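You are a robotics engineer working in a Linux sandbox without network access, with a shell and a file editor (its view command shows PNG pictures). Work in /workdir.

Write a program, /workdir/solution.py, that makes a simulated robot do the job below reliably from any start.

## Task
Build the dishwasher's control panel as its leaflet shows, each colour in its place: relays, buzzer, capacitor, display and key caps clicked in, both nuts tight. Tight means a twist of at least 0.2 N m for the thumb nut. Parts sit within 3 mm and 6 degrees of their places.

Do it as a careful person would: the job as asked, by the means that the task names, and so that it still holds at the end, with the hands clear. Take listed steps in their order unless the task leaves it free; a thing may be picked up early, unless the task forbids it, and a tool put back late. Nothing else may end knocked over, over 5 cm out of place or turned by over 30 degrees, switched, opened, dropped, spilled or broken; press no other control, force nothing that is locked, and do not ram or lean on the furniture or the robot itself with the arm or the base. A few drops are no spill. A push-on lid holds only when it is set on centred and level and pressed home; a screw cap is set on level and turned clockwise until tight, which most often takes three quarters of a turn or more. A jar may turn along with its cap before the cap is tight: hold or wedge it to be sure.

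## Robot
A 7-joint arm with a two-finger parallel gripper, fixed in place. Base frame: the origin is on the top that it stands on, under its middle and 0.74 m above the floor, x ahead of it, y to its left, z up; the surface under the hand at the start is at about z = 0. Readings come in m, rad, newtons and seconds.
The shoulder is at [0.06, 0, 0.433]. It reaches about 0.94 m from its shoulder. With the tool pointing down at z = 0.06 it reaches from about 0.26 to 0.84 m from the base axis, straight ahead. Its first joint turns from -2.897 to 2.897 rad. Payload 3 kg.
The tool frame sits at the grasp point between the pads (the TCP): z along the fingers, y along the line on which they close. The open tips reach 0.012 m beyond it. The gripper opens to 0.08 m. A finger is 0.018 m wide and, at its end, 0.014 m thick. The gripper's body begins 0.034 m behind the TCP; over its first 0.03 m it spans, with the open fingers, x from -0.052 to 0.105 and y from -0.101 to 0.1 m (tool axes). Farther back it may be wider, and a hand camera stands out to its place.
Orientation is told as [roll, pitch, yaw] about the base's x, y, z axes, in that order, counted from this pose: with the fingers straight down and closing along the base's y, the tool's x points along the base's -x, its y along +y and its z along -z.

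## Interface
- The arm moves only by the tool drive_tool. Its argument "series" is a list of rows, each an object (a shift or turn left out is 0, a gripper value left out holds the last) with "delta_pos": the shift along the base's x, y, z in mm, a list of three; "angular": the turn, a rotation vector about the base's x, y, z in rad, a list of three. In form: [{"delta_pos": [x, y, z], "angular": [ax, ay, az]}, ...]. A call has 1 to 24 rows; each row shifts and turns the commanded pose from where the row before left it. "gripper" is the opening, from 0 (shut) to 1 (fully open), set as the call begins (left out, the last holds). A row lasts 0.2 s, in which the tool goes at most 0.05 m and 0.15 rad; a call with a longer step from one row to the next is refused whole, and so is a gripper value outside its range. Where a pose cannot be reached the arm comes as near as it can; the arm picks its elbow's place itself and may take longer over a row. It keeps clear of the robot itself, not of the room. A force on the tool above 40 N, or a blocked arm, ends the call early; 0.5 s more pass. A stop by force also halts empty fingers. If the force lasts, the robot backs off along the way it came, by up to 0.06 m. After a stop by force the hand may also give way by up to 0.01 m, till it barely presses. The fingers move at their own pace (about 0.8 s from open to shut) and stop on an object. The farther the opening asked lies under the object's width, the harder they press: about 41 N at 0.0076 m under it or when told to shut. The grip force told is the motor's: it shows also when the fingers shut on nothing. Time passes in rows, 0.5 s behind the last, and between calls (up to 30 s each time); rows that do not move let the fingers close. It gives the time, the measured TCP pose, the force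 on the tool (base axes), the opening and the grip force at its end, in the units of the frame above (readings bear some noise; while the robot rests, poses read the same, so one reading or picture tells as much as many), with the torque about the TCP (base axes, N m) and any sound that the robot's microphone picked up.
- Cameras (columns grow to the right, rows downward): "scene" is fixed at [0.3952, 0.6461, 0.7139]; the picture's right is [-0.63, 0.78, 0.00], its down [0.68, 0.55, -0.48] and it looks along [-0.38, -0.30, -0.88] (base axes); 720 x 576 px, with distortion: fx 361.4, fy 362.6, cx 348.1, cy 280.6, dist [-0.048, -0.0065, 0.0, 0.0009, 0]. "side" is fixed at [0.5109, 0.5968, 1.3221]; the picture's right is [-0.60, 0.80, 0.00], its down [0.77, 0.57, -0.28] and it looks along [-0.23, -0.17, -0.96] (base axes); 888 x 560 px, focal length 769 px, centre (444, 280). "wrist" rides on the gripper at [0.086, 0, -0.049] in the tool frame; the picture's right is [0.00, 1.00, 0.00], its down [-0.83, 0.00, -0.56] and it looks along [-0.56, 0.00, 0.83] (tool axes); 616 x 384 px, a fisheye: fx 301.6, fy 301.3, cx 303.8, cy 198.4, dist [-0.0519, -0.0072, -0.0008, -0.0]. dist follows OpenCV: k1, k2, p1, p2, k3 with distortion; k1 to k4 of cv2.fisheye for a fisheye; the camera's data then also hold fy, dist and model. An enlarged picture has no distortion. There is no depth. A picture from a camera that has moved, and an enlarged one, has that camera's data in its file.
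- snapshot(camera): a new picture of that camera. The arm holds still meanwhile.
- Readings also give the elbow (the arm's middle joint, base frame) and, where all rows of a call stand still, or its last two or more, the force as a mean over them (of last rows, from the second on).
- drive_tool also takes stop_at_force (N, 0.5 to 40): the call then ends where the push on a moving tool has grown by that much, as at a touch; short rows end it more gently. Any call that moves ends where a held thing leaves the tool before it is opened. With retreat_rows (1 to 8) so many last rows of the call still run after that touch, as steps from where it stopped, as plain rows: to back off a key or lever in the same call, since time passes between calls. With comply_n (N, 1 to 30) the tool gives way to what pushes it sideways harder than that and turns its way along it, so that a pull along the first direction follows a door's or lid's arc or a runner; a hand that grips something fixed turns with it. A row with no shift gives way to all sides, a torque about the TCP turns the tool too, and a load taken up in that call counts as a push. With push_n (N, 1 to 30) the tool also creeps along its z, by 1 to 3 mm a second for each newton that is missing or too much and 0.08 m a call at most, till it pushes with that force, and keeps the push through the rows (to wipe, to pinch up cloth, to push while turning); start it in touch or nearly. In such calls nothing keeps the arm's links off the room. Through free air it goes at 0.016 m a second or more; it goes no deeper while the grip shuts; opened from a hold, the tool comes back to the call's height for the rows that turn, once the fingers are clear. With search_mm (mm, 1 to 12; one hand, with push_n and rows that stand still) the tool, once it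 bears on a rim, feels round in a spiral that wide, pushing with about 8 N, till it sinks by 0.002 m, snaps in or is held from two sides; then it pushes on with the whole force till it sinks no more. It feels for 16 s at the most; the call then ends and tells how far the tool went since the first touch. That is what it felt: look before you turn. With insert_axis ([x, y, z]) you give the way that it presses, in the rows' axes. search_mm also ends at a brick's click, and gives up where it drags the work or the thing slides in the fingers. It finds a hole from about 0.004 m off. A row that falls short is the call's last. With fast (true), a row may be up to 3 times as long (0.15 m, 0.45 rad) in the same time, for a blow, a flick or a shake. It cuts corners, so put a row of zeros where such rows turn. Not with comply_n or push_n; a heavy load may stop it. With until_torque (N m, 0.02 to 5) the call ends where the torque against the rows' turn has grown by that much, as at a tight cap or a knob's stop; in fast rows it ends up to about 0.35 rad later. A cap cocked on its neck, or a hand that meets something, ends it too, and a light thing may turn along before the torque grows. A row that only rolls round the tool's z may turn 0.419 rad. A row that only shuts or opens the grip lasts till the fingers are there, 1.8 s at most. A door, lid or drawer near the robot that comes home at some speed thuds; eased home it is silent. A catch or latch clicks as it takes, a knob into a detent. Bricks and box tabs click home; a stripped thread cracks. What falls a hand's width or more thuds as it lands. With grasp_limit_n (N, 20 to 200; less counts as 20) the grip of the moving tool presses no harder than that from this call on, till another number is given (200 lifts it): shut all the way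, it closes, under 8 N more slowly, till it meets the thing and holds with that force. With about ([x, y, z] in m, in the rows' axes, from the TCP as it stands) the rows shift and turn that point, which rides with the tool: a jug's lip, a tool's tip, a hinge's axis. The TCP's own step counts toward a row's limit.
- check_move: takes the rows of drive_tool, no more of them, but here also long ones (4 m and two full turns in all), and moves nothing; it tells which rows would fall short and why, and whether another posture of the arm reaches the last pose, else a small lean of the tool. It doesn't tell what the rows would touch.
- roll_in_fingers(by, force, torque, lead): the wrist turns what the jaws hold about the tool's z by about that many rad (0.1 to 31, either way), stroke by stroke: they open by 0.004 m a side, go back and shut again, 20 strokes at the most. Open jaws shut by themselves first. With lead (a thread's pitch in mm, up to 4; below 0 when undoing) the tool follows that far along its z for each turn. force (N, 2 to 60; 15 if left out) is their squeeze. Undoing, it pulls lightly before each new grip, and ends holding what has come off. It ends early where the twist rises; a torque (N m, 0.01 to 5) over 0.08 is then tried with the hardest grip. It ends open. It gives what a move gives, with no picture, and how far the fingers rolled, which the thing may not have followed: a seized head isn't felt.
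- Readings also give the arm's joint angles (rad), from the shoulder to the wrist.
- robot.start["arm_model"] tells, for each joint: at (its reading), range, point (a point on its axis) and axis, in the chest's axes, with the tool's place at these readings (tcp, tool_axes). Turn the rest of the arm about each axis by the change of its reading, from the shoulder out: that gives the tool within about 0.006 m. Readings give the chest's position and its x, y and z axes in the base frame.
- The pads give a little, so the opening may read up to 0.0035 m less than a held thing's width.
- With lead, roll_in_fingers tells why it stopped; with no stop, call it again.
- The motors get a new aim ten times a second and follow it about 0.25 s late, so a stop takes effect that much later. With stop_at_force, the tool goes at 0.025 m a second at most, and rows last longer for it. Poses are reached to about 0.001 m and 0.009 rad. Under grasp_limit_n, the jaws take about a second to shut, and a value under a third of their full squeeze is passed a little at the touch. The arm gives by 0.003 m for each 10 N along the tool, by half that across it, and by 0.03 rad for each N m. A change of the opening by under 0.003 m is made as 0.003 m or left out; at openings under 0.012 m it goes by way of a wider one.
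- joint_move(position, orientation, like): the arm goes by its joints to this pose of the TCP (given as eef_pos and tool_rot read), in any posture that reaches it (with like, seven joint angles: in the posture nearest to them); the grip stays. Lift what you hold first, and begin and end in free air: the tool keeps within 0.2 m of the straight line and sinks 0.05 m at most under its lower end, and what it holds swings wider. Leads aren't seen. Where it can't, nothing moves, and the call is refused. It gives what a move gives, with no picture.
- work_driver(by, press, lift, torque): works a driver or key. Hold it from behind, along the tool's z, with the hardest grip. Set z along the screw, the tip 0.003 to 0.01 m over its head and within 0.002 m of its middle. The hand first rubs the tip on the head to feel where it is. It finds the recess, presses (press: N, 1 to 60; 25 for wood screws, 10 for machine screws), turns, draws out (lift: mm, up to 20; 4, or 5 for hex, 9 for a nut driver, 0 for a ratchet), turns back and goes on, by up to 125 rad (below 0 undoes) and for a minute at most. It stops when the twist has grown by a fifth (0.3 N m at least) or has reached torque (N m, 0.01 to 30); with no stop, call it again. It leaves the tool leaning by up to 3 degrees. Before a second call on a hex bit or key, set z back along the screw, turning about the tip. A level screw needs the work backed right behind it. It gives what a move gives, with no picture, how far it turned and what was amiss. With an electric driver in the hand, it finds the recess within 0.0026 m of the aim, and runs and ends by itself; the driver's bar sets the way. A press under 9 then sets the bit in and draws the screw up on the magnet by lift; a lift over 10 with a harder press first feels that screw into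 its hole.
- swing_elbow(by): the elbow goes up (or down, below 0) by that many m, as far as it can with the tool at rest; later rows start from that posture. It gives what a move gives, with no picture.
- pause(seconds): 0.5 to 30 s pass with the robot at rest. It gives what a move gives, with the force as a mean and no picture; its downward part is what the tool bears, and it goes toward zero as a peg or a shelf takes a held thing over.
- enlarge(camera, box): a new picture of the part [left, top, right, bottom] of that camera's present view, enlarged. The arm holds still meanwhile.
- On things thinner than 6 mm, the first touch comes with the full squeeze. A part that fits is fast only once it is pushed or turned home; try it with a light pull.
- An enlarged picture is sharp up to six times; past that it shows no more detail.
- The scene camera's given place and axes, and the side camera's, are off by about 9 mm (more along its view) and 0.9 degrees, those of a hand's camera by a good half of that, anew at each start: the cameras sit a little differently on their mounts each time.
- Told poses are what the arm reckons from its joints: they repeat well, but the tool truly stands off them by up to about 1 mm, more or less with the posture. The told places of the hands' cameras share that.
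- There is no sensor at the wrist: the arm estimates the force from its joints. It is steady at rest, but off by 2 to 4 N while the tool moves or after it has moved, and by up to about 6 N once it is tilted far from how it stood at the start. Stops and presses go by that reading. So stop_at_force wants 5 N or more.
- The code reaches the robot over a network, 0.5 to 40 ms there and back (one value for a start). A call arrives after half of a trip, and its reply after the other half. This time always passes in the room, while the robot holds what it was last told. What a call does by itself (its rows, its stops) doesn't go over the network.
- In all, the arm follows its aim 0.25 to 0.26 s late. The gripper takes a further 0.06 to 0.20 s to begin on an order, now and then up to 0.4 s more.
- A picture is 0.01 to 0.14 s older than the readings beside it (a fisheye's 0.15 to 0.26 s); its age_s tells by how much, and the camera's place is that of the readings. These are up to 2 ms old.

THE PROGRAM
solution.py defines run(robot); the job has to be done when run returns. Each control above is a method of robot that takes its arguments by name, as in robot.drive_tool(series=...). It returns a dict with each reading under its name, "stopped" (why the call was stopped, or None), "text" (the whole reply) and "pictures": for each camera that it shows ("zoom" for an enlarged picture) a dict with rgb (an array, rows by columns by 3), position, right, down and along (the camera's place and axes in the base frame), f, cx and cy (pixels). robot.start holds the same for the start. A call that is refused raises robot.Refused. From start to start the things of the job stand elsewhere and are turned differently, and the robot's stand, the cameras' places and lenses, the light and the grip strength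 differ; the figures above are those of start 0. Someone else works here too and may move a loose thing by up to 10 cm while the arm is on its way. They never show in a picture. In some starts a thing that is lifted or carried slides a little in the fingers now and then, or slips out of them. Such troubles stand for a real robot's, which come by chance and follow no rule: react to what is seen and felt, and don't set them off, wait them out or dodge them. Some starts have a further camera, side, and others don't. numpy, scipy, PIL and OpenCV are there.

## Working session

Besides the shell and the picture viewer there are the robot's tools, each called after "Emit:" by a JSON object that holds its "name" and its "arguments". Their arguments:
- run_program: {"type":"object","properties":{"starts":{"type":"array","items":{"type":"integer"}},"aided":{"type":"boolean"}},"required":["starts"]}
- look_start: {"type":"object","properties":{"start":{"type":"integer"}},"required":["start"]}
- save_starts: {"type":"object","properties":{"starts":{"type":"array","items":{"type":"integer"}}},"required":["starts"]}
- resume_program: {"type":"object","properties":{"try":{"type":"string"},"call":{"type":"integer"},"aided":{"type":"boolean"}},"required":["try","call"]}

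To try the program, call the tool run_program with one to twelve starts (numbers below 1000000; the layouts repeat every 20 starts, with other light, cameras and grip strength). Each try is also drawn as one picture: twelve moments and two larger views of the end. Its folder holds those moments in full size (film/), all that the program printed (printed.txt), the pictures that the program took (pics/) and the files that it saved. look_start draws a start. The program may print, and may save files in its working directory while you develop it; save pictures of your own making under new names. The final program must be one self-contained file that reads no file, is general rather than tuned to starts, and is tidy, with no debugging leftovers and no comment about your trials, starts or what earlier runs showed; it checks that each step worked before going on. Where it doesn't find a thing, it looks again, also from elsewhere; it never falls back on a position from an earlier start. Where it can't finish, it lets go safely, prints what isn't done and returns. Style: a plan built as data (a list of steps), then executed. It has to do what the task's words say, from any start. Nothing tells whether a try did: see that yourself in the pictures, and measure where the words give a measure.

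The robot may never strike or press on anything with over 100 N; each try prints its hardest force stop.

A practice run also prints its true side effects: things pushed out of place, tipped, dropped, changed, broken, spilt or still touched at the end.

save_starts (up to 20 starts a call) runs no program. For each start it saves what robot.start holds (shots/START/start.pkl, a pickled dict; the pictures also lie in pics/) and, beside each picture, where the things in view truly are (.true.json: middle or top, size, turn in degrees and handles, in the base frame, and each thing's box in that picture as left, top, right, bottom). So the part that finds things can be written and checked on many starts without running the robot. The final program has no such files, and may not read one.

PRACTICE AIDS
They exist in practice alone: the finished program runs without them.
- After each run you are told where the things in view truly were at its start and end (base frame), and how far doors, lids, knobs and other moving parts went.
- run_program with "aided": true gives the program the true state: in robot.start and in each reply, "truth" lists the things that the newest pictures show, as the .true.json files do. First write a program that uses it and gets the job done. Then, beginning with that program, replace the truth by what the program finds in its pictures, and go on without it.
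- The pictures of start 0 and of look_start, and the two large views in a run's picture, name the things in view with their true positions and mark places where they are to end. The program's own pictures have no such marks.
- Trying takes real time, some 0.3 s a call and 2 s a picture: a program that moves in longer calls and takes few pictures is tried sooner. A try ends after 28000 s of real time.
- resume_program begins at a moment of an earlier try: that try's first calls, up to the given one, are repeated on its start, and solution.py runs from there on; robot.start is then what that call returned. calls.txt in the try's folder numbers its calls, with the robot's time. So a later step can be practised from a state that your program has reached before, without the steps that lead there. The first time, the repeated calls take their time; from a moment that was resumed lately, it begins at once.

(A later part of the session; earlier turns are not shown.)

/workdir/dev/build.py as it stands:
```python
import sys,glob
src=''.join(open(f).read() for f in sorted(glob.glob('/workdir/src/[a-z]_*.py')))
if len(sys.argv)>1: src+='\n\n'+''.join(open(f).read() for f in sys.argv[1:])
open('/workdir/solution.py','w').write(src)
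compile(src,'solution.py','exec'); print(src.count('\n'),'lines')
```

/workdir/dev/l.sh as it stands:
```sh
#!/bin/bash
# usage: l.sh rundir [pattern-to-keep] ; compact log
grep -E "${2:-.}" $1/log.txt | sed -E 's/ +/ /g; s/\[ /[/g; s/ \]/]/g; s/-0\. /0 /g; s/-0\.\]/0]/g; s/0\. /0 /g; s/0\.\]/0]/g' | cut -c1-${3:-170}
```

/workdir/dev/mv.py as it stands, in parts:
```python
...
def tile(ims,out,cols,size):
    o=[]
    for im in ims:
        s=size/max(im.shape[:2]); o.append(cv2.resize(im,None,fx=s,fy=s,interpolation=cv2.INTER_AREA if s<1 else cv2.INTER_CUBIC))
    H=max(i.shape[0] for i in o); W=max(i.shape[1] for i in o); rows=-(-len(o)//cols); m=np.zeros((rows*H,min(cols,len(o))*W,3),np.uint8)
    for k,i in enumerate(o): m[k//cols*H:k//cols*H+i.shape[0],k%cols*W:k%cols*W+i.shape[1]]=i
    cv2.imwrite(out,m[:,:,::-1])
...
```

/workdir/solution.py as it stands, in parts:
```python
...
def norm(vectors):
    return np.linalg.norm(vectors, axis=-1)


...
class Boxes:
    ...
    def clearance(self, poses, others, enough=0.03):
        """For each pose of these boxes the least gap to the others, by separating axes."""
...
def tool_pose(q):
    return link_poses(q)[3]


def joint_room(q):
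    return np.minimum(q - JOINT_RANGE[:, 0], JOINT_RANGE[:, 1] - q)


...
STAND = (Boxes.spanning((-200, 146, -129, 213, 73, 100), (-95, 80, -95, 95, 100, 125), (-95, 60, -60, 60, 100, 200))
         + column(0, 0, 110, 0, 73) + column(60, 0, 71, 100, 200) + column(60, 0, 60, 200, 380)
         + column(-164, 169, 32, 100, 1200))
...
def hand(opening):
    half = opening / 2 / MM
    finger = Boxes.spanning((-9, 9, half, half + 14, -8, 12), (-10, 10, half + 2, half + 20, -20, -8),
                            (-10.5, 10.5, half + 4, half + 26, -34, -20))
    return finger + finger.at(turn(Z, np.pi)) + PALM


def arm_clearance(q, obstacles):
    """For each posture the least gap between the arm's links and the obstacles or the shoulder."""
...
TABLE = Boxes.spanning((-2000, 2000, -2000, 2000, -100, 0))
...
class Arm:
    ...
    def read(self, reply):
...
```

```bash
cd /workdir && python3 - <<'E'
import sys,cv2; sys.path.insert(0,'dev'); from mv import tile
f=lambda s,n: cv2.imread(f'runs/022_start{s}/n{n:03d}.jpg')[:,:,::-1]
tile([f(0,36),f(0,37),f(0,38),f(1,7),f(1,9),f(1,10),f(1,12),f(1,13)],'pics/m1.png',4,400)
E
dev/l.sh runs/022_start19 'refit|grip|sight|set down|TROUBLE|in hand' 125 | awk -F'[c ]' '($2>=236 && $2<=275) || ($2>=722 && $2<=775)'; dev/l.sh runs/022_start1 'refit|grip|sight|set down|TROUBLE|in hand' 125 | awk -F'[c ]' '($2>=230 && $2<=350)'
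```

```text
c239 #21 refit fascia 0.5117 [0 -0.8 -0.6]mm [0 0 -0.2]deg
c243 grip fascia 0.0156 0.015 [-0.3 0.1 0.9]mm [0.1 0.1 0]deg
c245 TROUBLE the fascia slipped out of the fingers 364s
c255 #22 refit fascia 0.5301 [-0.4 -0.3 -0.4]mm [0 0 -0.1]deg
c259 grip fascia 0.0156 0.015 [-0.1 -0.2 0.4]mm [-0.1 0.1 0]deg
c269 #23 in hand fascia 0.45 [0 0 0]mm [0 0 0]deg
c723 #43 refit white key cap 0 [0 0 0]mm [0 0 0]deg
c727 #44 sight white key cap 0.7742 [239.9 284.3 7.8] [0 1. 0]
c733 #45 refit white key cap 0.7146 [-1.2 0.8 -0.1]mm [0 0 -0.9]deg
c737 grip white key cap 0.0272 0.028 [-0.3 -0.3 0.6]mm [0 0 -0.2]deg
c746 #46 in hand white key cap 0.8249 [0.1 -0.2 1.3]mm [-0.1 0 0.1]deg
c747 set down white key cap [218.1 339.9 115.7]mm [58.4 -43.4 -51.6]deg 38
c747 TROUBLE the white key cap met something on its way down 1245s
c754 #47 in hand white key cap 0.7685 [0 0.7 0.5]mm [-0.1 0 0.1]deg
c755 set down white key cap stopped in row 18: t [0.4 0.8 0.2]mm [0.2 0 -0.2]deg 0
c763 #48 refit white key cap 0.7702 [-0.9 -3.4 -0.4]mm [0 0 -0.2]deg
c767 grip white key cap 0.0194 0.02 [0.4 0 0.6]mm [-0.1 -0.1 0.1]deg
c774 #49 in hand white key cap 0.7333 [1.7 -0.3 -1.8]mm [0 0 0]deg
c775 set down white key cap [-0.1 0.4 -0.3]mm [-0.1 -0.1 0.2]deg 13
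c234 #20 refit capacitor 0.8703 [-1.8 1.6 0.2]mm [0 0 0]deg
c238 grip capacitor 0.0123 0.014 [-0.2 -0.5 0.5]mm [-0.1 -0.1 -0.1]deg
c239 TROUBLE the capacitor slipped out of the fingers 332s
c245 #21 sight capacitor 0.8763 [499.4 -24.7 7.] [0 1. 0]
c251 #22 refit capacitor 0.9359 [-1.8 -1.7 -0.1]mm [-97.5 151.3 0]deg
c258 #23 refit capacitor 0.9008 [1.4 1.5 -0.2]mm [0 0 0.6]deg
c262 grip capacitor 0.0128 0.014 [-0.2 -0.3 0.4]mm [0 0.2 -0.1]deg
c271 #24 in hand capacitor 0.8288 [0 0.3 -0.5]mm [0 0 0]deg
c272 set down capacitor [-0.5 -0.6 0.1]mm [-0.1 -0.2 -0.3]deg 13
c280 #25 refit capacitor 0.7776 [-3.5 1.8 0.1]mm [0 0 0]deg
c284 grip capacitor 0.0125 0.01397 [-0.5 0.1 0.5]mm [0 0 -0.2]deg
c292 #26 in hand capacitor 0.8236 [2.7 -0.4 -1.4]mm [0 0 0]deg
c305 #27 refit display 0.9616 [0.9 -0.6 -0.6]mm [0 0 -0.3]deg
c309 grip display 0.0221 0.022 [0.5 -0.3 0.4]mm [-0.3 0.1 0.1]deg
c315 #28 in hand display 0.7257 [-1.1 0.9 -0.6]mm [0 0 0]deg
c316 set down display [0.5 0 -0.1]mm [0 -0.1 0]deg 0
c324 #29 refit display 1.004 [-1.2 -0.9 -0.5]mm [0 0 -0.1]deg
c328 grip display 0.0493 0.05 [0.7 -0.5 0.5]mm [-0.2 -0.2 0.1]deg
c329 TROUBLE there is no free way 437s
c333 #30 in hand display 0.6588 [-0.1 0.1 -0.3]mm [0 0 0]deg
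c334 set down display [0.6 -0.3 -0.3]mm [0 0 0]deg 0
c341 #31 refit display 0.9924 [0 0.2 -0.7]mm [0 0 0.3]deg
c345 grip display 0.0491 0.05 [0.6 0.1 0.6]mm [0 -0.3 -0.2]deg
```

View /workdir/pics/m1.png

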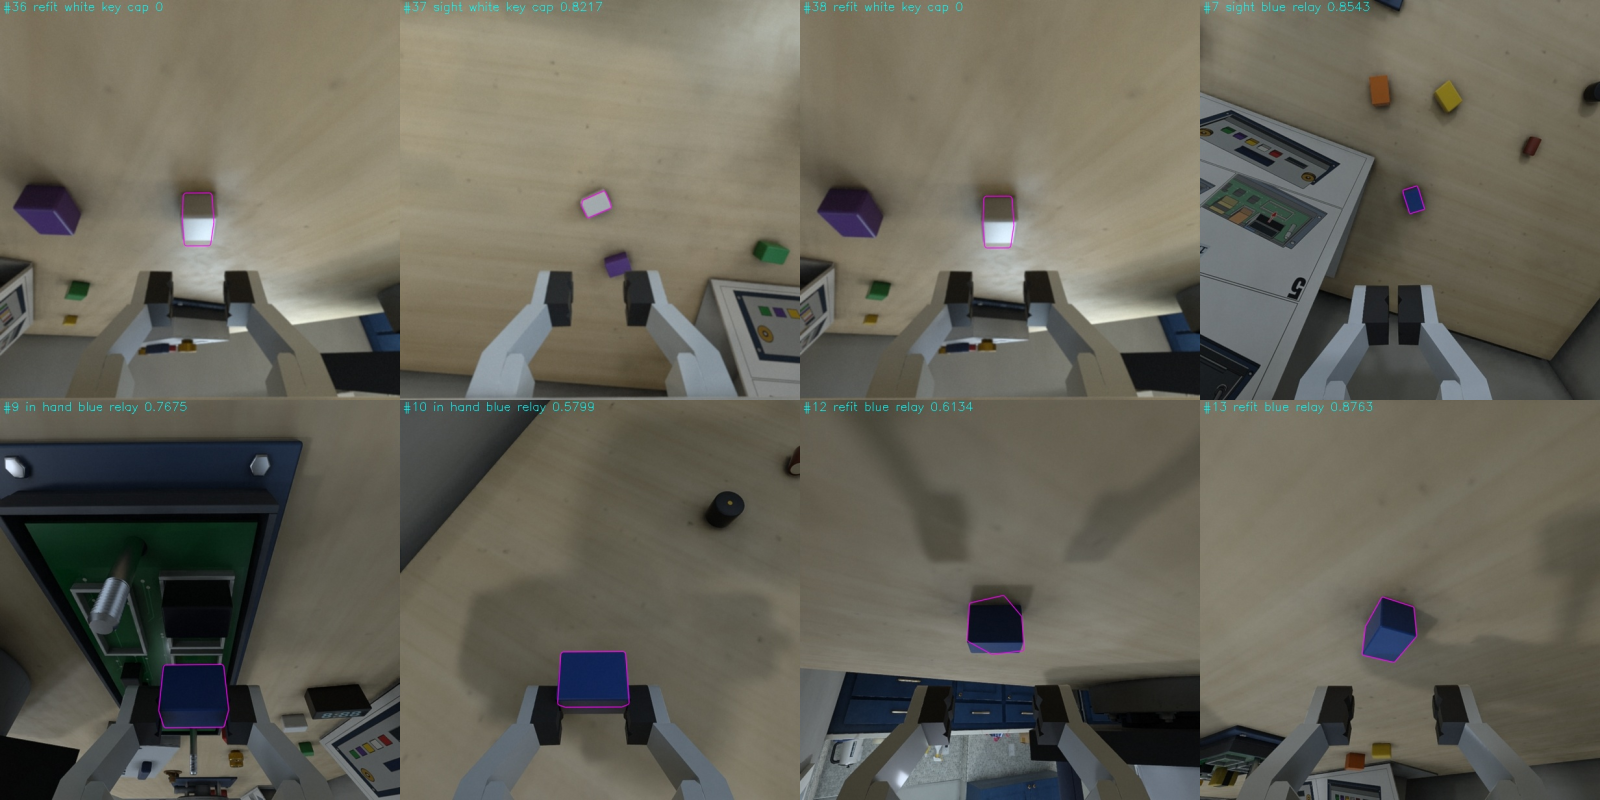

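```bash
cd /workdir && dev/l.sh runs/022_start19 'REFUSED|followed' 220 | sed 's/ed: it found no way there; nothing moved//' | awk -F'[c ]' '($2>=736 && $2<=745)'; cat runs/0{19,22}_start*/log.txt | grep followed | sed -E 's/ +/ /g' | cut -c1-120 | head -20; cat > dev/t12.py <<'E'
exec(open('/workdir/solution.py').read()+open('/workdir/dev/data.py').read())
import re
for f in sorted(glob.glob('/workdir/runs/0[12]*/log.txt')):
    for l in open(f):
        if 'REFUSED' in l:
            a,b=[np.array(eval(x)) for x in re.findall(r'\[[^\]]*\]',l)]
            q=np.linspace(a,b,30); T=tool_pose(q)
            print(f[14:25],l.split()[0],'z',T[[0,-1],2,3],'minz %.3f'%T[:,2,3].min(),'dist %.2f'%norm(T[0,:3,3]-T[-1,:3,3]),'hand/stand %.3f'%hand(.02).clearance(T,STAND,.2).min(),'hand/table %.3f'%hand(.02).clearance(T,TABLE,.2).min(),'arm %.3f'%arm_clearance(q,STAND+TABLE).min(),'room %.2f'%joint_room(b).min(),'down %.2f'%T[-1,2,2], b)
E
python3 dev/build.py >/dev/null; python3 dev/t12.py
```

```text
c738 REFUSED  [0.469, 0.745, 0.058, 2.454, -1.765, -0.297, -0.148] [1.153, 0.413, -0.018, 2.483, -0.692, 0.258, -1.357]
c739 followed [0.64, 0.41, -0.68, -0.54, -1.85, -0.83, 2.09] [-0.4 0.6 0.6]mm [0 -0.2 0.1]deg
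c739 REFUSED  [1.789, 0.826, -0.696, 1.939, -2.538, -0.571, 0.731] [1.836, 0.082, -0.093, 2.513, 0.381, 0.813, -2.565]
c740 followed [0.28, 0.67, -0.57, -0.8, -3.23, -1.39, 3.58] [133.8 151.8 -22.2]mm [29.8 -27.6 -26.8]deg
c740 REFUSED  [2.114, 0.747, -0.667, 1.709, -2.852, -0.572, 1.016] [1.989, 0.689, -0.425, 1.962, -1.675, -0.249, -0.282]
c741 followed [0.18, 0.81, -0.69, -0.93, -1.13, -0.32, 2.17] [224. 107.6 5.2]mm [17.7 -24. -41.3]deg
c741 REFUSED  [2.168, 1.499, -1.117, 1.03, -2.805, -0.571, 1.887] [1.864, 0.632, -0.182, 2.215, -0.499, 0.073, -1.581]
c742 followed [0.3, 0.87, -0.93, -1.18, -2.31, -0.64, 3.47] [191.3 138.5 51.9]mm [33.9 -19. -37.8]deg
c742 REFUSED  [2.168, 1.499, -1.117, 1.03, -2.805, -0.571, 1.887] [1.739, 0.574, 0.06, 2.467, 0.678, 0.396, -2.879]
c743 followed [0.42, 0.92, -1.18, -1.44, -3.48, -0.97, 4.76] [204.4 328.9 108.7]mm [58.2 -43.7 -51.3]deg
c149 followed [-0.1, -0.02, 0.06, 0.04, 0.17, 0.03, -0.21] [0.2 0.3 0.9]mm [ 0.1 0.2 -0.2]deg
c242 followed [-0.15, 0.0, 0.15, -0.0, -0.02, 0.0, 0.02] [-0. 0.1 0.2]mm [-0.2 -0.1 -0.2]deg
c659 followed [0.31, -0.0, -0.3, 0.03, 0.21, -0.13, -0.14] [ 0.5 -0.1 0.1]mm [ 0. -0.1 0.2]deg
c874 followed [0.32, -0.0, -0.31, 0.02, 0.18, -0.12, -0.13] [0.3 0.2 0.3]mm [0.1 0.2 0.2]deg
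c795 followed [0.75, 0.15, -0.67, 0.06, 0.49, -0.3, -0.33] [ 0.6 -0.2 1.1]mm [ 0.2 -0. 0.3]deg
c198 followed [0.13, -0.02, -0.23, 0.13, 0.59, -0.01, -0.67] [-0.6 0.1 0.2]mm [ 0.1 -0.1 -0.1]deg
c611 followed [0.25, 0.01, -0.21, -0.01, 0.02, -0.08, 0.07] [ 0.5 -0.1 0.5]mm [ 0.1 -0.3 0.1]deg
c739 followed [0.64, 0.41, -0.68, -0.54, -1.85, -0.83, 2.09] [-0.4 0.6 0.6]mm [-0. -0.2 0.1]deg
c740 followed [0.28, 0.67, -0.57, -0.8, -3.23, -1.39, 3.58] [133.8 151.8 -22.2]mm [ 29.8 -27.6 -26.8]deg
c741 followed [0.18, 0.81, -0.69, -0.93, -1.13, -0.32, 2.17] [224. 107.6 5.2]mm [ 17.7 -24. -41.3]deg
c742 followed [0.3, 0.87, -0.93, -1.18, -2.31, -0.64, 3.47] [191.3 138.5 51.9]mm [ 33.9 -19. -37.8]deg
c743 followed [0.42, 0.92, -1.18, -1.44, -3.48, -0.97, 4.76] [204.4 328.9 108.7]mm [ 58.2 -43.7 -51.3]deg
c931 followed [0.16, 0.02, -0.21, 0.04, 0.28, -0.03, -0.3] [-0.7 0.4 0.4]mm [-0.1 0. -0.1]deg
c959 followed [-0.66, -0.01, 0.5, 0.03, -0.08, 0.12, -0.25] [-0.9 0.5 1. ]mm [-0.2 -0. 0.3]deg
c1029 followed [-0.52, 0.07, 0.42, -0.03, -0.04, -0.19, -0.16] [-0.3 -0.5 0.7]mm [-0.1 0.1 0.1]deg
c1064 followed [-0.94, 0.24, 0.69, -0.07, -0.06, -0.34, -0.41] [ 0.4 -0.2 0.4]mm [ 0.1 -0.2 0.2]deg
c1086 followed [0.05, 0.0, -0.11, -0.03, 0.2, -0.0, -0.25] [ 0.2 -0.4 0.1]mm [-0.1 0. 0.1]deg
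019_start6/ c148 z [0.11 0.11] minz 0.102 dist 0.34 hand/stand 0.092 hand/table 0.084 arm 0.101 room 0.50 down -0.98 [ 0.95  0.47 -0.14  2.45 -2.31 -0.08 -0.78]
019_start6/ c241 z [0.16 0.22] minz 0.160 dist 0.19 hand/stand 0.076 hand/table 0.144 arm 0.098 room 0.02 down -1.00 [ 0.57  0.03  0.47  2.72 -0.04  0.39 -3.63]
022_start0/ c658 z [0.15 0.06] minz 0.062 dist 0.19 hand/stand 0.115 hand/table 0.032 arm 0.052 room 0.90 down -0.53 [ 1.72  0.83  0.13  2.01 -0.76  1.3  -0.16]
022_start0/ c873 z [0.06 0.1 ] minz 0.055 dist 0.05 hand/stand 0.099 hand/table 0.026 arm 0.049 room 0.92 down -0.54 [ 1.71  0.7   0.14  2.11 -0.76  1.29 -0.19]
022_start1/ c794 z [0.05 0.1 ] minz 0.053 dist 0.10 hand/stand 0.166 hand/table 0.024 arm 0.119 room 0.73 down -0.54 [ 0.21  0.62  0.01  2.31 -0.96  1.11 -0.2 ]
022_start19 c197 z [0.09 0.11] minz 0.086 dist 0.22 hand/stand 0.043 hand/table 0.071 arm 0.119 room 0.25 down -1.00 [ 1.3   0.47 -0.24  2.5  -2.61 -0.21 -0.48]
022_start19 c610 z [0.05 0.1 ] minz 0.053 dist 0.24 hand/stand 0.019 hand/table 0.026 arm 0.040 room 0.31 down -0.54 [ 0.05  0.48  0.    2.73 -2.28  1.04  0.06]
022_start19 c738 z [0.06 0.13] minz 0.057 dist 0.15 hand/stand 0.022 hand/table 0.042 arm 0.109 room 0.55 down -0.98 [ 1.15  0.41 -0.02  2.48 -0.69  0.26 -1.36]
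022_start19 c739 z [0.13 0.24] minz 0.125 dist 0.30 hand/stand 0.112 hand/table 0.110 arm 0.051 room 0.52 down -0.94 [ 1.84  0.08 -0.09  2.51  0.38  0.81 -2.56]
022_start19 c740 z [0.21 0.16] minz 0.160 dist 0.16 hand/stand 0.200 hand/table 0.138 arm 0.008 room 0.33 down -0.88 [ 1.99  0.69 -0.42  1.96 -1.68 -0.25 -0.28]
022_start19 c741 z [0.17 0.11] minz 0.079 dist 0.24 hand/stand 0.200 hand/table 0.055 arm 0.016 room 0.65 down -0.96 [ 1.86  0.63 -0.18  2.21 -0.5   0.07 -1.58]
022_start19 c742 z [0.17 0.06] minz 0.045 dist 0.40 hand/stand 0.087 hand/table 0.031 arm 0.016 room 0.57 down -0.94 [ 1.74  0.57  0.06  2.47  0.68  0.4  -2.88]
022_start19 c930 z [0.1  0.13] minz 0.104 dist 0.22 hand/stand 0.069 hand/table 0.086 arm 0.083 room 0.20 down -1.00 [ 1.6   0.46 -0.34  2.42 -2.66 -0.32 -0.73]
022_start19 c958 z [0.06 0.1 ] minz 0.055 dist 0.16 hand/stand 0.053 hand/table 0.026 arm 0.048 room 0.19 down -0.54 [ 0.55  0.48 -0.25  2.82 -2.67  1.06  0.2 ]
022_start19 c1027 z [0.05 0.1 ] minz 0.053 dist 0.05 hand/stand 0.091 hand/table 0.024 arm 0.094 room 0.27 down -0.54 [-0.31  0.47  0.03  2.76  2.31  1.04 -0.09]
022_start19 c1063 z [0.06 0.1 ] minz 0.055 dist 0.05 hand/stand 0.105 hand/table 0.027 arm 0.073 room 0.24 down -0.54 [-0.27  0.46  0.03  2.79  2.46  1.07 -0.1 ]
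022_start19 c1085 z [0.12 0.13] minz 0.118 dist 0.24 hand/stand 0.016 hand/table 0.105 arm 0.118 room 0.27 down -1.00 [ 1.19  0.35  0.3   2.63  2.59 -0.2   0.45]
```

```bash
cd /workdir && ls && wc -l src/*.py && cat dev/build.py && cat dev/notes.py && cat dev/l.sh && cat src/a_geom.py src/b_kin.py
```

```text
dev
pics
runs
shots
solution.py
src
start0
  148 src/a_geom.py
   89 src/b_kin.py
   90 src/c_route.py
   78 src/d_arm.py
  242 src/e_view.py
  111 src/f_things.py
  179 src/g_find.py
   65 src/h_scene.py
  252 src/i_plan.py
  204 src/j_eyes.py
  333 src/k_work.py
   48 src/z_main.py
 1839 total
import sys,glob
src=''.join(open(f).read() for f in sorted(glob.glob('/workdir/src/[a-z]_*.py')))
if len(sys.argv)>1: src+='\n\n'+''.join(open(f).read() for f in sys.argv[1:])
open('/workdir/solution.py','w').write(src)
compile(src,'solution.py','exec'); print(src.count('\n'),'lines')
import pickle,time,os,re
np.set_printoptions(precision=1,suppress=True,linewidth=200)
NOTE={'n':0,'f':None,'t0':time.time()}
def _fmt(v):
    if isinstance(v,tuple) and len(v)==2 and isinstance(v[0],np.ndarray): return f'{v[0]*1000}mm {v[1]/DEG}deg'
    if isinstance(v,(float,np.floating)): return '%.4g'%v
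    if isinstance(v,str) and len(v)>150: return ' | '.join(l for l in v.split('\n') if not re.match(r'(time_s|eef_pos|tool_rot|finger_gap|grasp_force|joint angles|elbow|chest|truth)',l))[:600]
    return str(v)
def note(*a,view=None,shapes=()):
    f=NOTE['f']; tag=''
    if view is not None:
        NOTE['n']+=1; tag='#%d'%NOTE['n']; im=view.picture['rgb'].copy()
        for shape,pose in shapes:
            if isinstance(shape,Solid): cv2.polylines(im,[np.rint(cv2.convexHull(view.project(carry(pose,shape.hull)).astype(np.float32)).clip(-9999,9999)*16).astype(np.int32)],True,(255,0,255),1,cv2.LINE_AA,4)
            else:
                P=carry(pose,shape.edges[:,:3]); P=P[view.sees(P)&~shape.boxes.at(pose).hide(P,view.eye)]
                for p in view.project(P): cv2.circle(im,np.rint(p).astype(int).tolist(),1,(255,0,255),-1)
        cv2.putText(im,tag+' '+' '.join(map(_fmt,a[:3]))[:50],(4,16),0,.6,(0,255,255),1)
        cv2.imwrite('n%03d.jpg'%NOTE['n'],im[:,:,::-1])
        pickle.dump(dict(a=a,picture=view.picture,tool=view.tool,gap=view.gap,correction=f.correction,screens=(view.screens.poses,view.screens.halves),poses=[p for s,p in shapes],table=f.scene.table_shade),open('n%03d.pkl'%NOTE['n'],'wb'))
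    with open('log.txt','a') as o: o.write(f'c{NOTE["calls"]} {tag} '+' '.join(map(_fmt,a))+'\n')
def start_notes(f):
    NOTE['f']=f; NOTE['calls']=0; old=f.arm.call
    def call(control,**k):
        r=old(control,**k); NOTE['calls']+=1; NOTE['last']=r
        if r.get('stopped') and 'as much as was asked' not in r['stopped'] and 'it sank' not in r['stopped'] and 'torque grew' not in r['stopped']: note('STOP',control,r['stopped'][:80],f.arm.force)
        if 'heard' in r['text'] and r.get('heard')!='snap': note('HEARD',control,r.get('heard'))
        return r
    f.arm.call=call
    import builtins
    globals()['print']=lambda *a: (builtins.print(*a),note('PRINT',*a,'%.0fs'%(time.time()-NOTE['t0'])))
def after_survey(f):
    s=f.scene
    note('survey',s.panel[:3,3]*1000,heading(s.panel)/DEG,between(np.eye(4),f.correction),[p.name for p in s.parts if p.pose is None],'%.0fs'%(time.time()-NOTE['t0']))
def truth_of(f,part):
    if 'truth' not in f.arm.robot.start: return ''
    r=f.arm.call('snapshot',camera='wrist')
    return str([(t['name'],t['centre'],t['yaw'],t.get('tilt')) for t in r['truth'] if norm(np.array(t['centre'][:2])-part.pose[:2,3])<.02 and 'board' not in t['name'] and 'fascia' not in t['name']])
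#!/bin/bash
# usage: l.sh rundir [pattern-to-keep] ; compact log
grep -E "${2:-.}" $1/log.txt | sed -E 's/ +/ /g; s/\[ /[/g; s/ \]/]/g; s/-0\. /0 /g; s/-0\.\]/0]/g; s/0\. /0 /g; s/0\.\]/0]/g' | cut -c1-${3:-170}
"""Builds the dishwasher's control panel with the hand camera as the only eye.

The job is the list PLAN. Each step finds its part, plans grips and arm postures against a box
model of the table, does the work by feel and checks the result before the next step begins.
"""
import itertools
from dataclasses import dataclass, field

import cv2
import numpy as np
from scipy.ndimage import (binary_closing, binary_dilation, binary_fill_holes, binary_opening, find_objects,
                           gaussian_filter, label)
from scipy.spatial.transform import Rotation

MM = 0.001
DEG = np.pi / 180
X, Y, Z = 0, 1, 2


class Trouble(Exception):
    """An attempt went wrong in a way that another attempt may get round."""


class Blocked(Trouble):
    """The arm does not get to a pose."""


# ---------------------------------------------------------------- poses and boxes

def shift(x=0.0, y=0.0, z=0.0):
    x, y, z = np.broadcast_arrays(x, y, z)
    pose = np.zeros(x.shape + (4, 4)) + np.eye(4)
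    pose[..., 0, 3], pose[..., 1, 3], pose[..., 2, 3] = x, y, z
    return pose


def turn(axis, angle):
    pose = np.zeros(np.shape(angle) + (4, 4)) + np.eye(4)
    i, j = (axis + 1) % 3, (axis + 2) % 3
    pose[..., i, i] = pose[..., j, j] = np.cos(angle)
    pose[..., j, i], pose[..., i, j] = np.sin(angle), -np.sin(angle)
    return pose


def nudge(six):
    """The pose made of a shift and a rotation vector."""
    pose = np.eye(4)
    pose[:3, 3], pose[:3, :3] = six[:3], cv2.Rodrigues(np.array(six[3:], float))[0]
    return pose


def between(a, b):
    """Shift and rotation vector, in base axes, that lead from pose a to pose b."""
    return b[:3, 3] - a[:3, 3], Rotation.from_matrix(b[:3, :3] @ a[:3, :3].T).as_rotvec()


def blend(a, b, shares):
    step, spin = between(a, b)
    poses = shift(*(a[:3, 3] + np.outer(shares, step)).T)
    poses[:, :3, :3] = Rotation.from_rotvec(np.outer(shares, spin)).as_matrix() @ a[:3, :3]
    return poses


def carry(pose, points):
    return points @ np.swapaxes(pose[..., :3, :3], -1, -2) + pose[..., None, :3, 3]


def heading(pose, axis=X):
    return np.arctan2(pose[..., 1, axis], pose[..., 0, axis])


def wrap(angle, period=2 * np.pi):
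    return (angle + period / 2) % period - period / 2


def norm(vectors):
    return np.linalg.norm(vectors, axis=-1)


inverse = np.linalg.inv
DOWN = turn(Y, np.pi)
CORNERS = np.array(list(itertools.product((-1.0, 1.0), repeat=3)))


@dataclass
class Boxes:
    poses: np.ndarray
    halves: np.ndarray

    @staticmethod
    def spanning(*spans):
        """Boxes from (x0, x1, y0, y1, z0, z1) in mm."""
        spans = np.reshape(spans, (-1, 3, 2)) * MM
        return Boxes(shift(*spans.mean(2).T), abs(spans[..., 1] - spans[..., 0]) / 2)

    def __add__(self, other):
        return Boxes(np.concatenate([self.poses, other.poses]), np.concatenate([self.halves, other.halves]))

    def __getitem__(self, which):
        return Boxes(self.poses[which], self.halves[which])

    def at(self, pose):
        return Boxes(pose @ self.poses, self.halves)

    def grown(self, margin):
        return Boxes(self.poses, self.halves + margin)

    def corners(self):
        return carry(self.poses, CORNERS * self.halves[:, None])

    def distance(self, points):
        """Signed distance from each point to each box."""
        x, y, z = (abs(points @ axis.T - (axis * self.poses[:, :3, 3]).sum(1)) - half
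                   for axis, half in zip(np.moveaxis(self.poses[:, :3, :3], 2, 0), self.halves.T))
        outside = np.sqrt(sum(np.maximum(v, 0) ** 2 for v in (x, y, z)))
        return outside + np.minimum(np.maximum(np.maximum(x, y), z), 0)

    def hide(self, points, eye, skin=0.6 * MM):
        """Which of the points cannot be seen from the eye."""
        rotations = self.poses[:, :3, :3]
        start = np.einsum('nbi,bij->nbj', points[:, None] - self.poses[:, :3, 3], rotations)
        way = np.einsum('ni,bij->nbj', eye - points, rotations) + 1e-12
        low, high = (skin - self.halves - start) / way, (self.halves - skin - start) / way
        enter, leave = np.minimum(low, high).max(2), np.maximum(low, high).min(2)
        return ((leave > enter) & (leave > 0) & (enter < 1)).any(1)

    def clearance(self, poses, others, enough=0.03):
        """For each pose of these boxes the least gap to the others, by separating axes."""
        placed = poses[:, None] @ self.poses
        gaps = np.full(len(poses), enough)
        near = others.distance(placed[..., :3, 3]) < norm(self.halves)[:, None] + enough
        n, a, b = np.nonzero(near)
        back = np.swapaxes(placed[n, a, :3, :3], 1, 2)
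        r = back @ others.poses[b, :3, :3]
        t = np.einsum('nij,nj->ni', back, others.poses[b, :3, 3] - placed[n, a, :3, 3])
        ha, hb, s = self.halves[a], others.halves[b], abs(r)
        u, v = [1, 2, 0], [2, 0, 1]
        edges = (abs(t[:, v, None] * r[:, u] - t[:, u, None] * r[:, v]) - ha[:, u, None] * s[:, v]
                 - ha[:, v, None] * s[:, u] - hb[:, None, u] * s[:, :, v] - hb[:, None, v] * s[:, :, u])
        length = np.sqrt(np.maximum(1 - r ** 2, 1e-6))
        gap = np.max([(abs(t) - ha - np.einsum('nij,nj->ni', s, hb)).max(1),
                      (abs(np.einsum('ni,nij->nj', t, r)) - hb - np.einsum('ni,nij->nj', ha, s)).max(1),
                      np.where(length > 0.01, edges / length, -1).max((1, 2))], 0)
        np.minimum.at(gaps, n, gap)
        return gaps


NOTHING = Boxes.spanning()


# ---------------------------------------------------------------- the robot's body

SHOULDER = np.array([0.06, 0.0, 0.433])
UPPER_ARM = np.array([0.0825, 0.0, 0.316])
FOREARM = np.array([-0.0825, 0.0, 0.384])
WRIST = np.array([-0.088, 0.0, 0.207])
JOINT_RANGE = np.array([[-2.862, 2.862], [-1.727, 1.727], [-2.862, 2.862], [0.105, 3.036],
                        [-2.862, 2.862], [-0.575, 3.124], [-3.647, 2.076]])


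def link_poses(q):
    """Poses of the upper arm, the forearm, the wrist and the tool at the joint angles q."""
    q = np.moveaxis(q, -1, 0)
    upper = shift(*SHOULDER) @ turn(Z, q[0]) @ turn(Y, q[1]) @ turn(Z, q[2])
    fore = upper @ shift(*UPPER_ARM) @ turn(Y, q[3]) @ shift(*FOREARM) @ turn(Z, q[4])
    wrist = fore @ turn(Y, q[5])
    return upper, fore, wrist, wrist @ shift(*WRIST) @ turn(Z, q[6])


def tool_pose(q):
    return link_poses(q)[3]


def joint_room(q):
    return np.minimum(q - JOINT_RANGE[:, 0], JOINT_RANGE[:, 1] - q)


def postures_for(tool, spacing=4 * DEG):
    """All sets of joint angles that put the tool at this pose, sampled along the last joint."""
    q7 = np.arange(*JOINT_RANGE[6], spacing)
    wrist = tool @ turn(Z, -q7) @ shift(*-WRIST)
    span = wrist[:, :3, 3] - SHOULDER
    a, b = norm(UPPER_ARM), norm(FOREARM)
    bend = (norm(span) ** 2 - a * a - b * b) / (2 * a * b)
    q4 = (np.arctan2(UPPER_ARM[X], UPPER_ARM[Z]) - np.arctan2(FOREARM[X], FOREARM[Z])
          + np.arccos(bend.clip(-1, 1)))
    u = turn(Y, -q4)[:, :3, :3] @ UPPER_ARM + FOREARM
    w = np.einsum('nij,ni->nj', wrist[:, :3, :3], span)
    sine = -w[:, Y] / (u[:, X] + 1e-12)
    good = (abs(bend) < 1) & (abs(sine) < 1)
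    q7, wrist, q4, u, w, first = (v[good] for v in (q7, wrist, q4, u, w, np.arcsin(sine.clip(-1, 1))))
    found = []
    for q5 in (first, wrap(np.pi - first)):
        q6 = wrap(np.arctan2(u[:, X] * np.cos(q5), u[:, Z]) - np.arctan2(w[:, X], w[:, Z]))
        r = wrist @ turn(Y, -q6) @ turn(Z, -q5) @ turn(Y, -q4)
        for s in (1, -1):
            found.append(np.c_[np.arctan2(s * r[:, 1, 2], s * r[:, 0, 2]), s * np.arccos(r[:, 2, 2].clip(-1, 1)),
                               np.arctan2(s * r[:, 2, 1], -s * r[:, 2, 0]), q4, q5, q6, q7])
    found = np.concatenate(found)
    return found[joint_room(found).min(1) > 0]


def column(x, y, radius, z0, z1):
    """An upright cylinder as four crossed boxes; sizes in mm."""
    slat = Boxes.spanning((-radius, radius, -0.42 * radius, 0.42 * radius, z0, z1))
    return sum((slat.at(shift(x * MM, y * MM) @ turn(Z, k * np.pi / 4)) for k in range(4)), NOTHING)


STAND = (Boxes.spanning((-200, 146, -129, 213, 73, 100), (-95, 80, -95, 95, 100, 125), (-95, 60, -60, 60, 100, 200))
         + column(0, 0, 110, 0, 73) + column(60, 0, 71, 100, 200) + column(60, 0, 60, 200, 380)
         + column(-164, 169, 32, 100, 1200))
ARM_BALLS = [np.array(balls) * MM for balls in (
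    [(0, 0, 150, 58), (10, 0, 220, 60), (60, 50, 290, 60), (82, 60, 316, 60), (82, -60, 316, 60)],
    [(0, -30, -340, 60), (0, 0, -280, 60), (0, 0, -220, 58), (0, 55, -180, 42), (0, 85, -130, 30),
     (0, 90, -80, 32), (0, 75, 0, 55)],
    [(0, 0, 0, 55), (-88, 0, -42, 48), (-88, 0, 10, 50), (-88, 0, 60, 48)])]
HUB_BALLS = np.array([(0, 70, 0, 60), (0, -70, 0, 60), (0, 0, 0, 58), (0, -30, -70, 58)]) * MM
PALM = (Boxes.spanning((-21, 21, -102, 102, -42, -34), (-26, 26, -102, 102, -60, -42), (-32, 32, -103, 103, -112, -60),
                       (-52, -21, -19, 19, -84, -42), (26, 90, -12, 12, -98, -62), (-80, -40, -25, 25, -140, -110))
        + Boxes.spanning((-15, 15, -21, 21, -15, 16)).at(shift(0.0977, 0, -0.0645) @ turn(Y, -0.597)))
TIP = 12 * MM


def hand(opening):
    half = opening / 2 / MM
    finger = Boxes.spanning((-9, 9, half, half + 14, -8, 12), (-10, 10, half + 2, half + 20, -20, -8),
                            (-10.5, 10.5, half + 4, half + 26, -34, -20))
    return finger + finger.at(turn(Z, np.pi)) + PALM


def arm_clearance(q, obstacles):
    """For each posture the least gap between the arm's links and the obstacles or the shoulder."""
    centres = np.concatenate([carry(pose, balls[:, :3]) for pose, balls in zip(link_poses(q), ARM_BALLS)], 1)
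    radii = np.concatenate(ARM_BALLS)[:, 3]
    hub = carry(shift(*SHOULDER) @ turn(Z, q[:, 0]), HUB_BALLS[:, :3])
    to_hub = norm(centres[:, -8:, None] - hub[:, None]) - radii[-8:, None] - HUB_BALLS[:, 3]
    return np.minimum((obstacles.distance(centres).min(2) - radii).min(1), to_hub.min((1, 2)))
```

```bash
cd /workdir && cat src/c_route.py src/d_arm.py
```

```text
# ---------------------------------------------------------------- postures and routes

JOINT_WEIGHTS = np.array([1.0, 1.0, 1.0, 1.0, 0.7, 0.6, 0.3])
LINK_GAP = 4 * MM
TABLE = Boxes.spanning((-2000, 2000, -2000, 2000, -100, 0))


def posture_costs(q, obstacles, near):
    """Low for postures with the elbow up, room in each joint and air round the links."""
    upper = link_poses(q)[0]
    elbow = carry(upper, UPPER_ARM[None])[:, 0] - SHOULDER
    gap = arm_clearance(q, obstacles[obstacles.corners()[..., Z].max(1) > 0.07] + TABLE)
    cost = ((np.maximum(1 - joint_room(q) / 0.25, 0) ** 2).sum(1) * 3 + 4 * abs(upper[:, Z, Y]) ** 2
            + 3 * np.maximum(1 - gap / 0.04, 0) ** 2 + 4 * np.maximum(0.15 - elbow[:, Z], 0)
            + 0.25 * norm((q - near) * JOINT_WEIGHTS) + 0.3 * abs(q[:, 2]))
    return np.where((gap > LINK_GAP) & (joint_room(q).min(1) > 0.025) & (q[:, 1] > -1.0), cost, np.inf)


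def follow(q, tool):
    """The posture that the arm comes to when its tool goes straight from posture q to this pose."""
    start = tool_pose(q)
    way, spin = between(start, tool)
    count = int(max(norm(way) / 0.03, norm(spin) / 0.2)) + 1
    for goal in [*blend(start, tool, np.arange(1, count + 1) / count), tool, tool]:
        poses = tool_pose(np.vstack([q, q + 1e-5 * np.eye(7)]))
        spins = poses[1:, :3, :3] @ poses[0, :3, :3].T
        jacobian = np.c_[poses[1:, :3, 3] - poses[0, :3, 3], spins[:, [2, 0, 1], [1, 2, 0]]].T / 1e-5
        weights = np.clip(joint_room(q) / 0.2, 0.1, 1)
        q = q + weights * np.linalg.lstsq(jacobian * weights, np.concatenate(between(poses[0], goal)), 1e-3)[0]
    reached = norm(np.concatenate(between(tool_pose(q), tool))) < 5e-4
    return q if reached and joint_room(q).min() > 0.015 else None


def best_posture(poses, obstacles, near):
    """Cost and postures for a run of tool poses that the arm can go through, or None."""
    q = postures_for(poses[0])
    if not len(q):
        return None
    costs = posture_costs(q, obstacles, near)
    for _ in range(3):
        k = np.argmin(costs)
        if np.isinf(costs[k]):
            break
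        run = [q[k]]
        while run[-1] is not None and len(run) < len(poses):
            run.append(follow(run[-1], poses[len(run)]))
        if run[-1] is not None:
            cost = posture_costs(np.array(run), obstacles, near).max()
            if np.isfinite(cost):
                return cost, run
        costs[norm(q - q[k]) < 0.7] = np.inf
    return None


def route(start, goal, body, obstacles, margin=0.015):
    """Postures to go through, so that the links and the body on the tool keep clear."""
    obstacles = obstacles + TABLE
    ends = body.clearance(tool_pose(np.array([start, goal])), obstacles)
    link_ends = arm_clearance(np.array([start, goal]), obstacles)

    def free(a, b):
        q = np.linspace(a, b, int(norm((b - a) * JOINT_WEIGHTS) / 0.025) + 3)
        away = np.array([norm((q - end) * JOINT_WEIGHTS) for end in (start, goal)])
        wanted = np.minimum((ends[:, None] - 1.5 * MM + 0.03 * away).min(0), margin)
        return ((body.clearance(tool_pose(q), obstacles) >= wanted).all()
                and arm_clearance(q[::2], obstacles).min() >= min(link_ends.min() - 2 * MM, margin))

    def raised(q, rise, outward):
        tool = tool_pose(q)
        way = (tool[:2, 3] - SHOULDER[:2]) / norm(tool[:2, 3] - SHOULDER[:2])
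        lifted = follow(q, shift(*way * outward, rise) @ tool)
        return [lifted] if lifted is not None and free(q, lifted) else []

    if free(start, goal):
        return [goal]
    firsts, lasts = [start], [goal]
    for rise, outward in ((0.04, 0), (0.04, 0.05), (0.1, 0), (0.1, 0.08), (0, -0.06), (0.1, -0.08), (0.18, 0.03)):
        firsts += raised(start, rise, outward)
        lasts += raised(goal, rise, outward)
    pairs = sorted(itertools.product(firsts, lasts), key=lambda p: norm(p[0] - start) + norm(p[1] - goal))
    chance = np.random.default_rng(0)
    for attempt in range(300):
        a, b = pairs[attempt % len(pairs)]
        middle = (a + b) / 2 + chance.normal(size=7) * (0.1 + attempt / 300) * (attempt >= len(pairs))
        if joint_room(middle).min() > 0.05 and free(a, middle) and free(middle, b):
            stops = [a, b] if attempt < len(pairs) else [a, middle, b]
            return [q for q in stops if q is not start and q is not goal] + [goal]
    return None


# ---------------------------------------------------------------- moving the arm

def rows_along(poses):
    rows = []
    for a, b in zip(poses, poses[1:]):
        step, spin = between(a, b)
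        rows.append({'delta_pos': (step / MM).tolist(), 'angular': spin.tolist()})
    return rows


def rows_between(start, goal, step, spin_step=0.135):
    way, spin = between(start, goal)
    count = int(np.ceil(max(np.clip(norm(way) / step, 1, 24), norm(way) / 0.045, norm(spin) / spin_step)))
    return rows_along(blend(start, goal, np.linspace(0, 1, count + 1)))


def still(count):
    return [{'delta_pos': [0.0, 0.0, 0.0]}] * count


class Arm:
    """The robot's controls in terms of poses, with the commanded pose kept as `aim`."""

    def __init__(self, robot):
        self.robot = robot
        self.snapped = False
        self.read(robot.start)
        self.aim = self.pose

    def read(self, reply):
        roll, pitch, yaw = reply['tool_rot']
        self.pose = shift(*reply['eef_pos']) @ turn(Z, yaw) @ turn(Y, pitch) @ turn(X, roll) @ DOWN
        self.q = np.array(reply['joint angles'])
        self.gap = reply['finger_gap']
        self.force = np.array(reply['ft_force'])
        self.stopped = reply['stopped'] or ''
        self.snapped |= any(line.startswith('heard') and 'snap' in line for line in reply['text'].splitlines())

    def call(self, control, **arguments):
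        try:
            reply = getattr(self.robot, control)(**arguments)
        except self.robot.Refused as refusal:
            raise Blocked(f'{control} was refused: {refusal}') from None
        if 'eef_pos' in reply:
            self.read(reply)
        return reply

    def swing(self, q):
        """Goes by the joints to the posture q; where that is refused, the tool follows the same path."""
        goal = tool_pose(q)
        angles = Rotation.from_matrix((goal @ DOWN)[:3, :3]).as_euler('xyz')
        try:
            self.call('joint_move', position=goal[:3, 3].tolist(), orientation=angles.tolist(), like=q.tolist())
        except Blocked as refusal:
            note('REFUSED', str(refusal)[-40:], np.round(self.q, 3).tolist(), np.round(q, 3).tolist())
            poses = tool_pose(np.linspace(self.q, q, 5))
            rows = sum((rows_between(a, b, 0.03) for a, b in zip([self.aim, *poses[1:]], poses[1:])), [])
            for first in range(0, len(rows), 24):
                self.call('drive_tool', series=rows[first:first + 24])
                if self.stopped:
                    break
            note('followed', np.round(self.q - q, 2).tolist(), between(goal, self.pose))
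        self.aim = self.pose if self.stopped else goal

    def slide(self, goal, step=0.02, spin_step=0.135, **options):
        """Goes straight to the goal; tells whether it went the whole way."""
        self.call('drive_tool', series=rows_between(self.aim, goal, step, spin_step), **options)
        self.aim = self.pose if self.stopped else goal
        return not self.stopped

    def can_slide(self, *goals):
        rows = rows_along([self.aim, *goals])
        return 'fall short' not in self.call('check_move', series=rows)['text']

    def jaws(self, opening):
        self.call('drive_tool', series=still(1), gripper=float(np.clip(opening / 0.08, 0, 1)))
```

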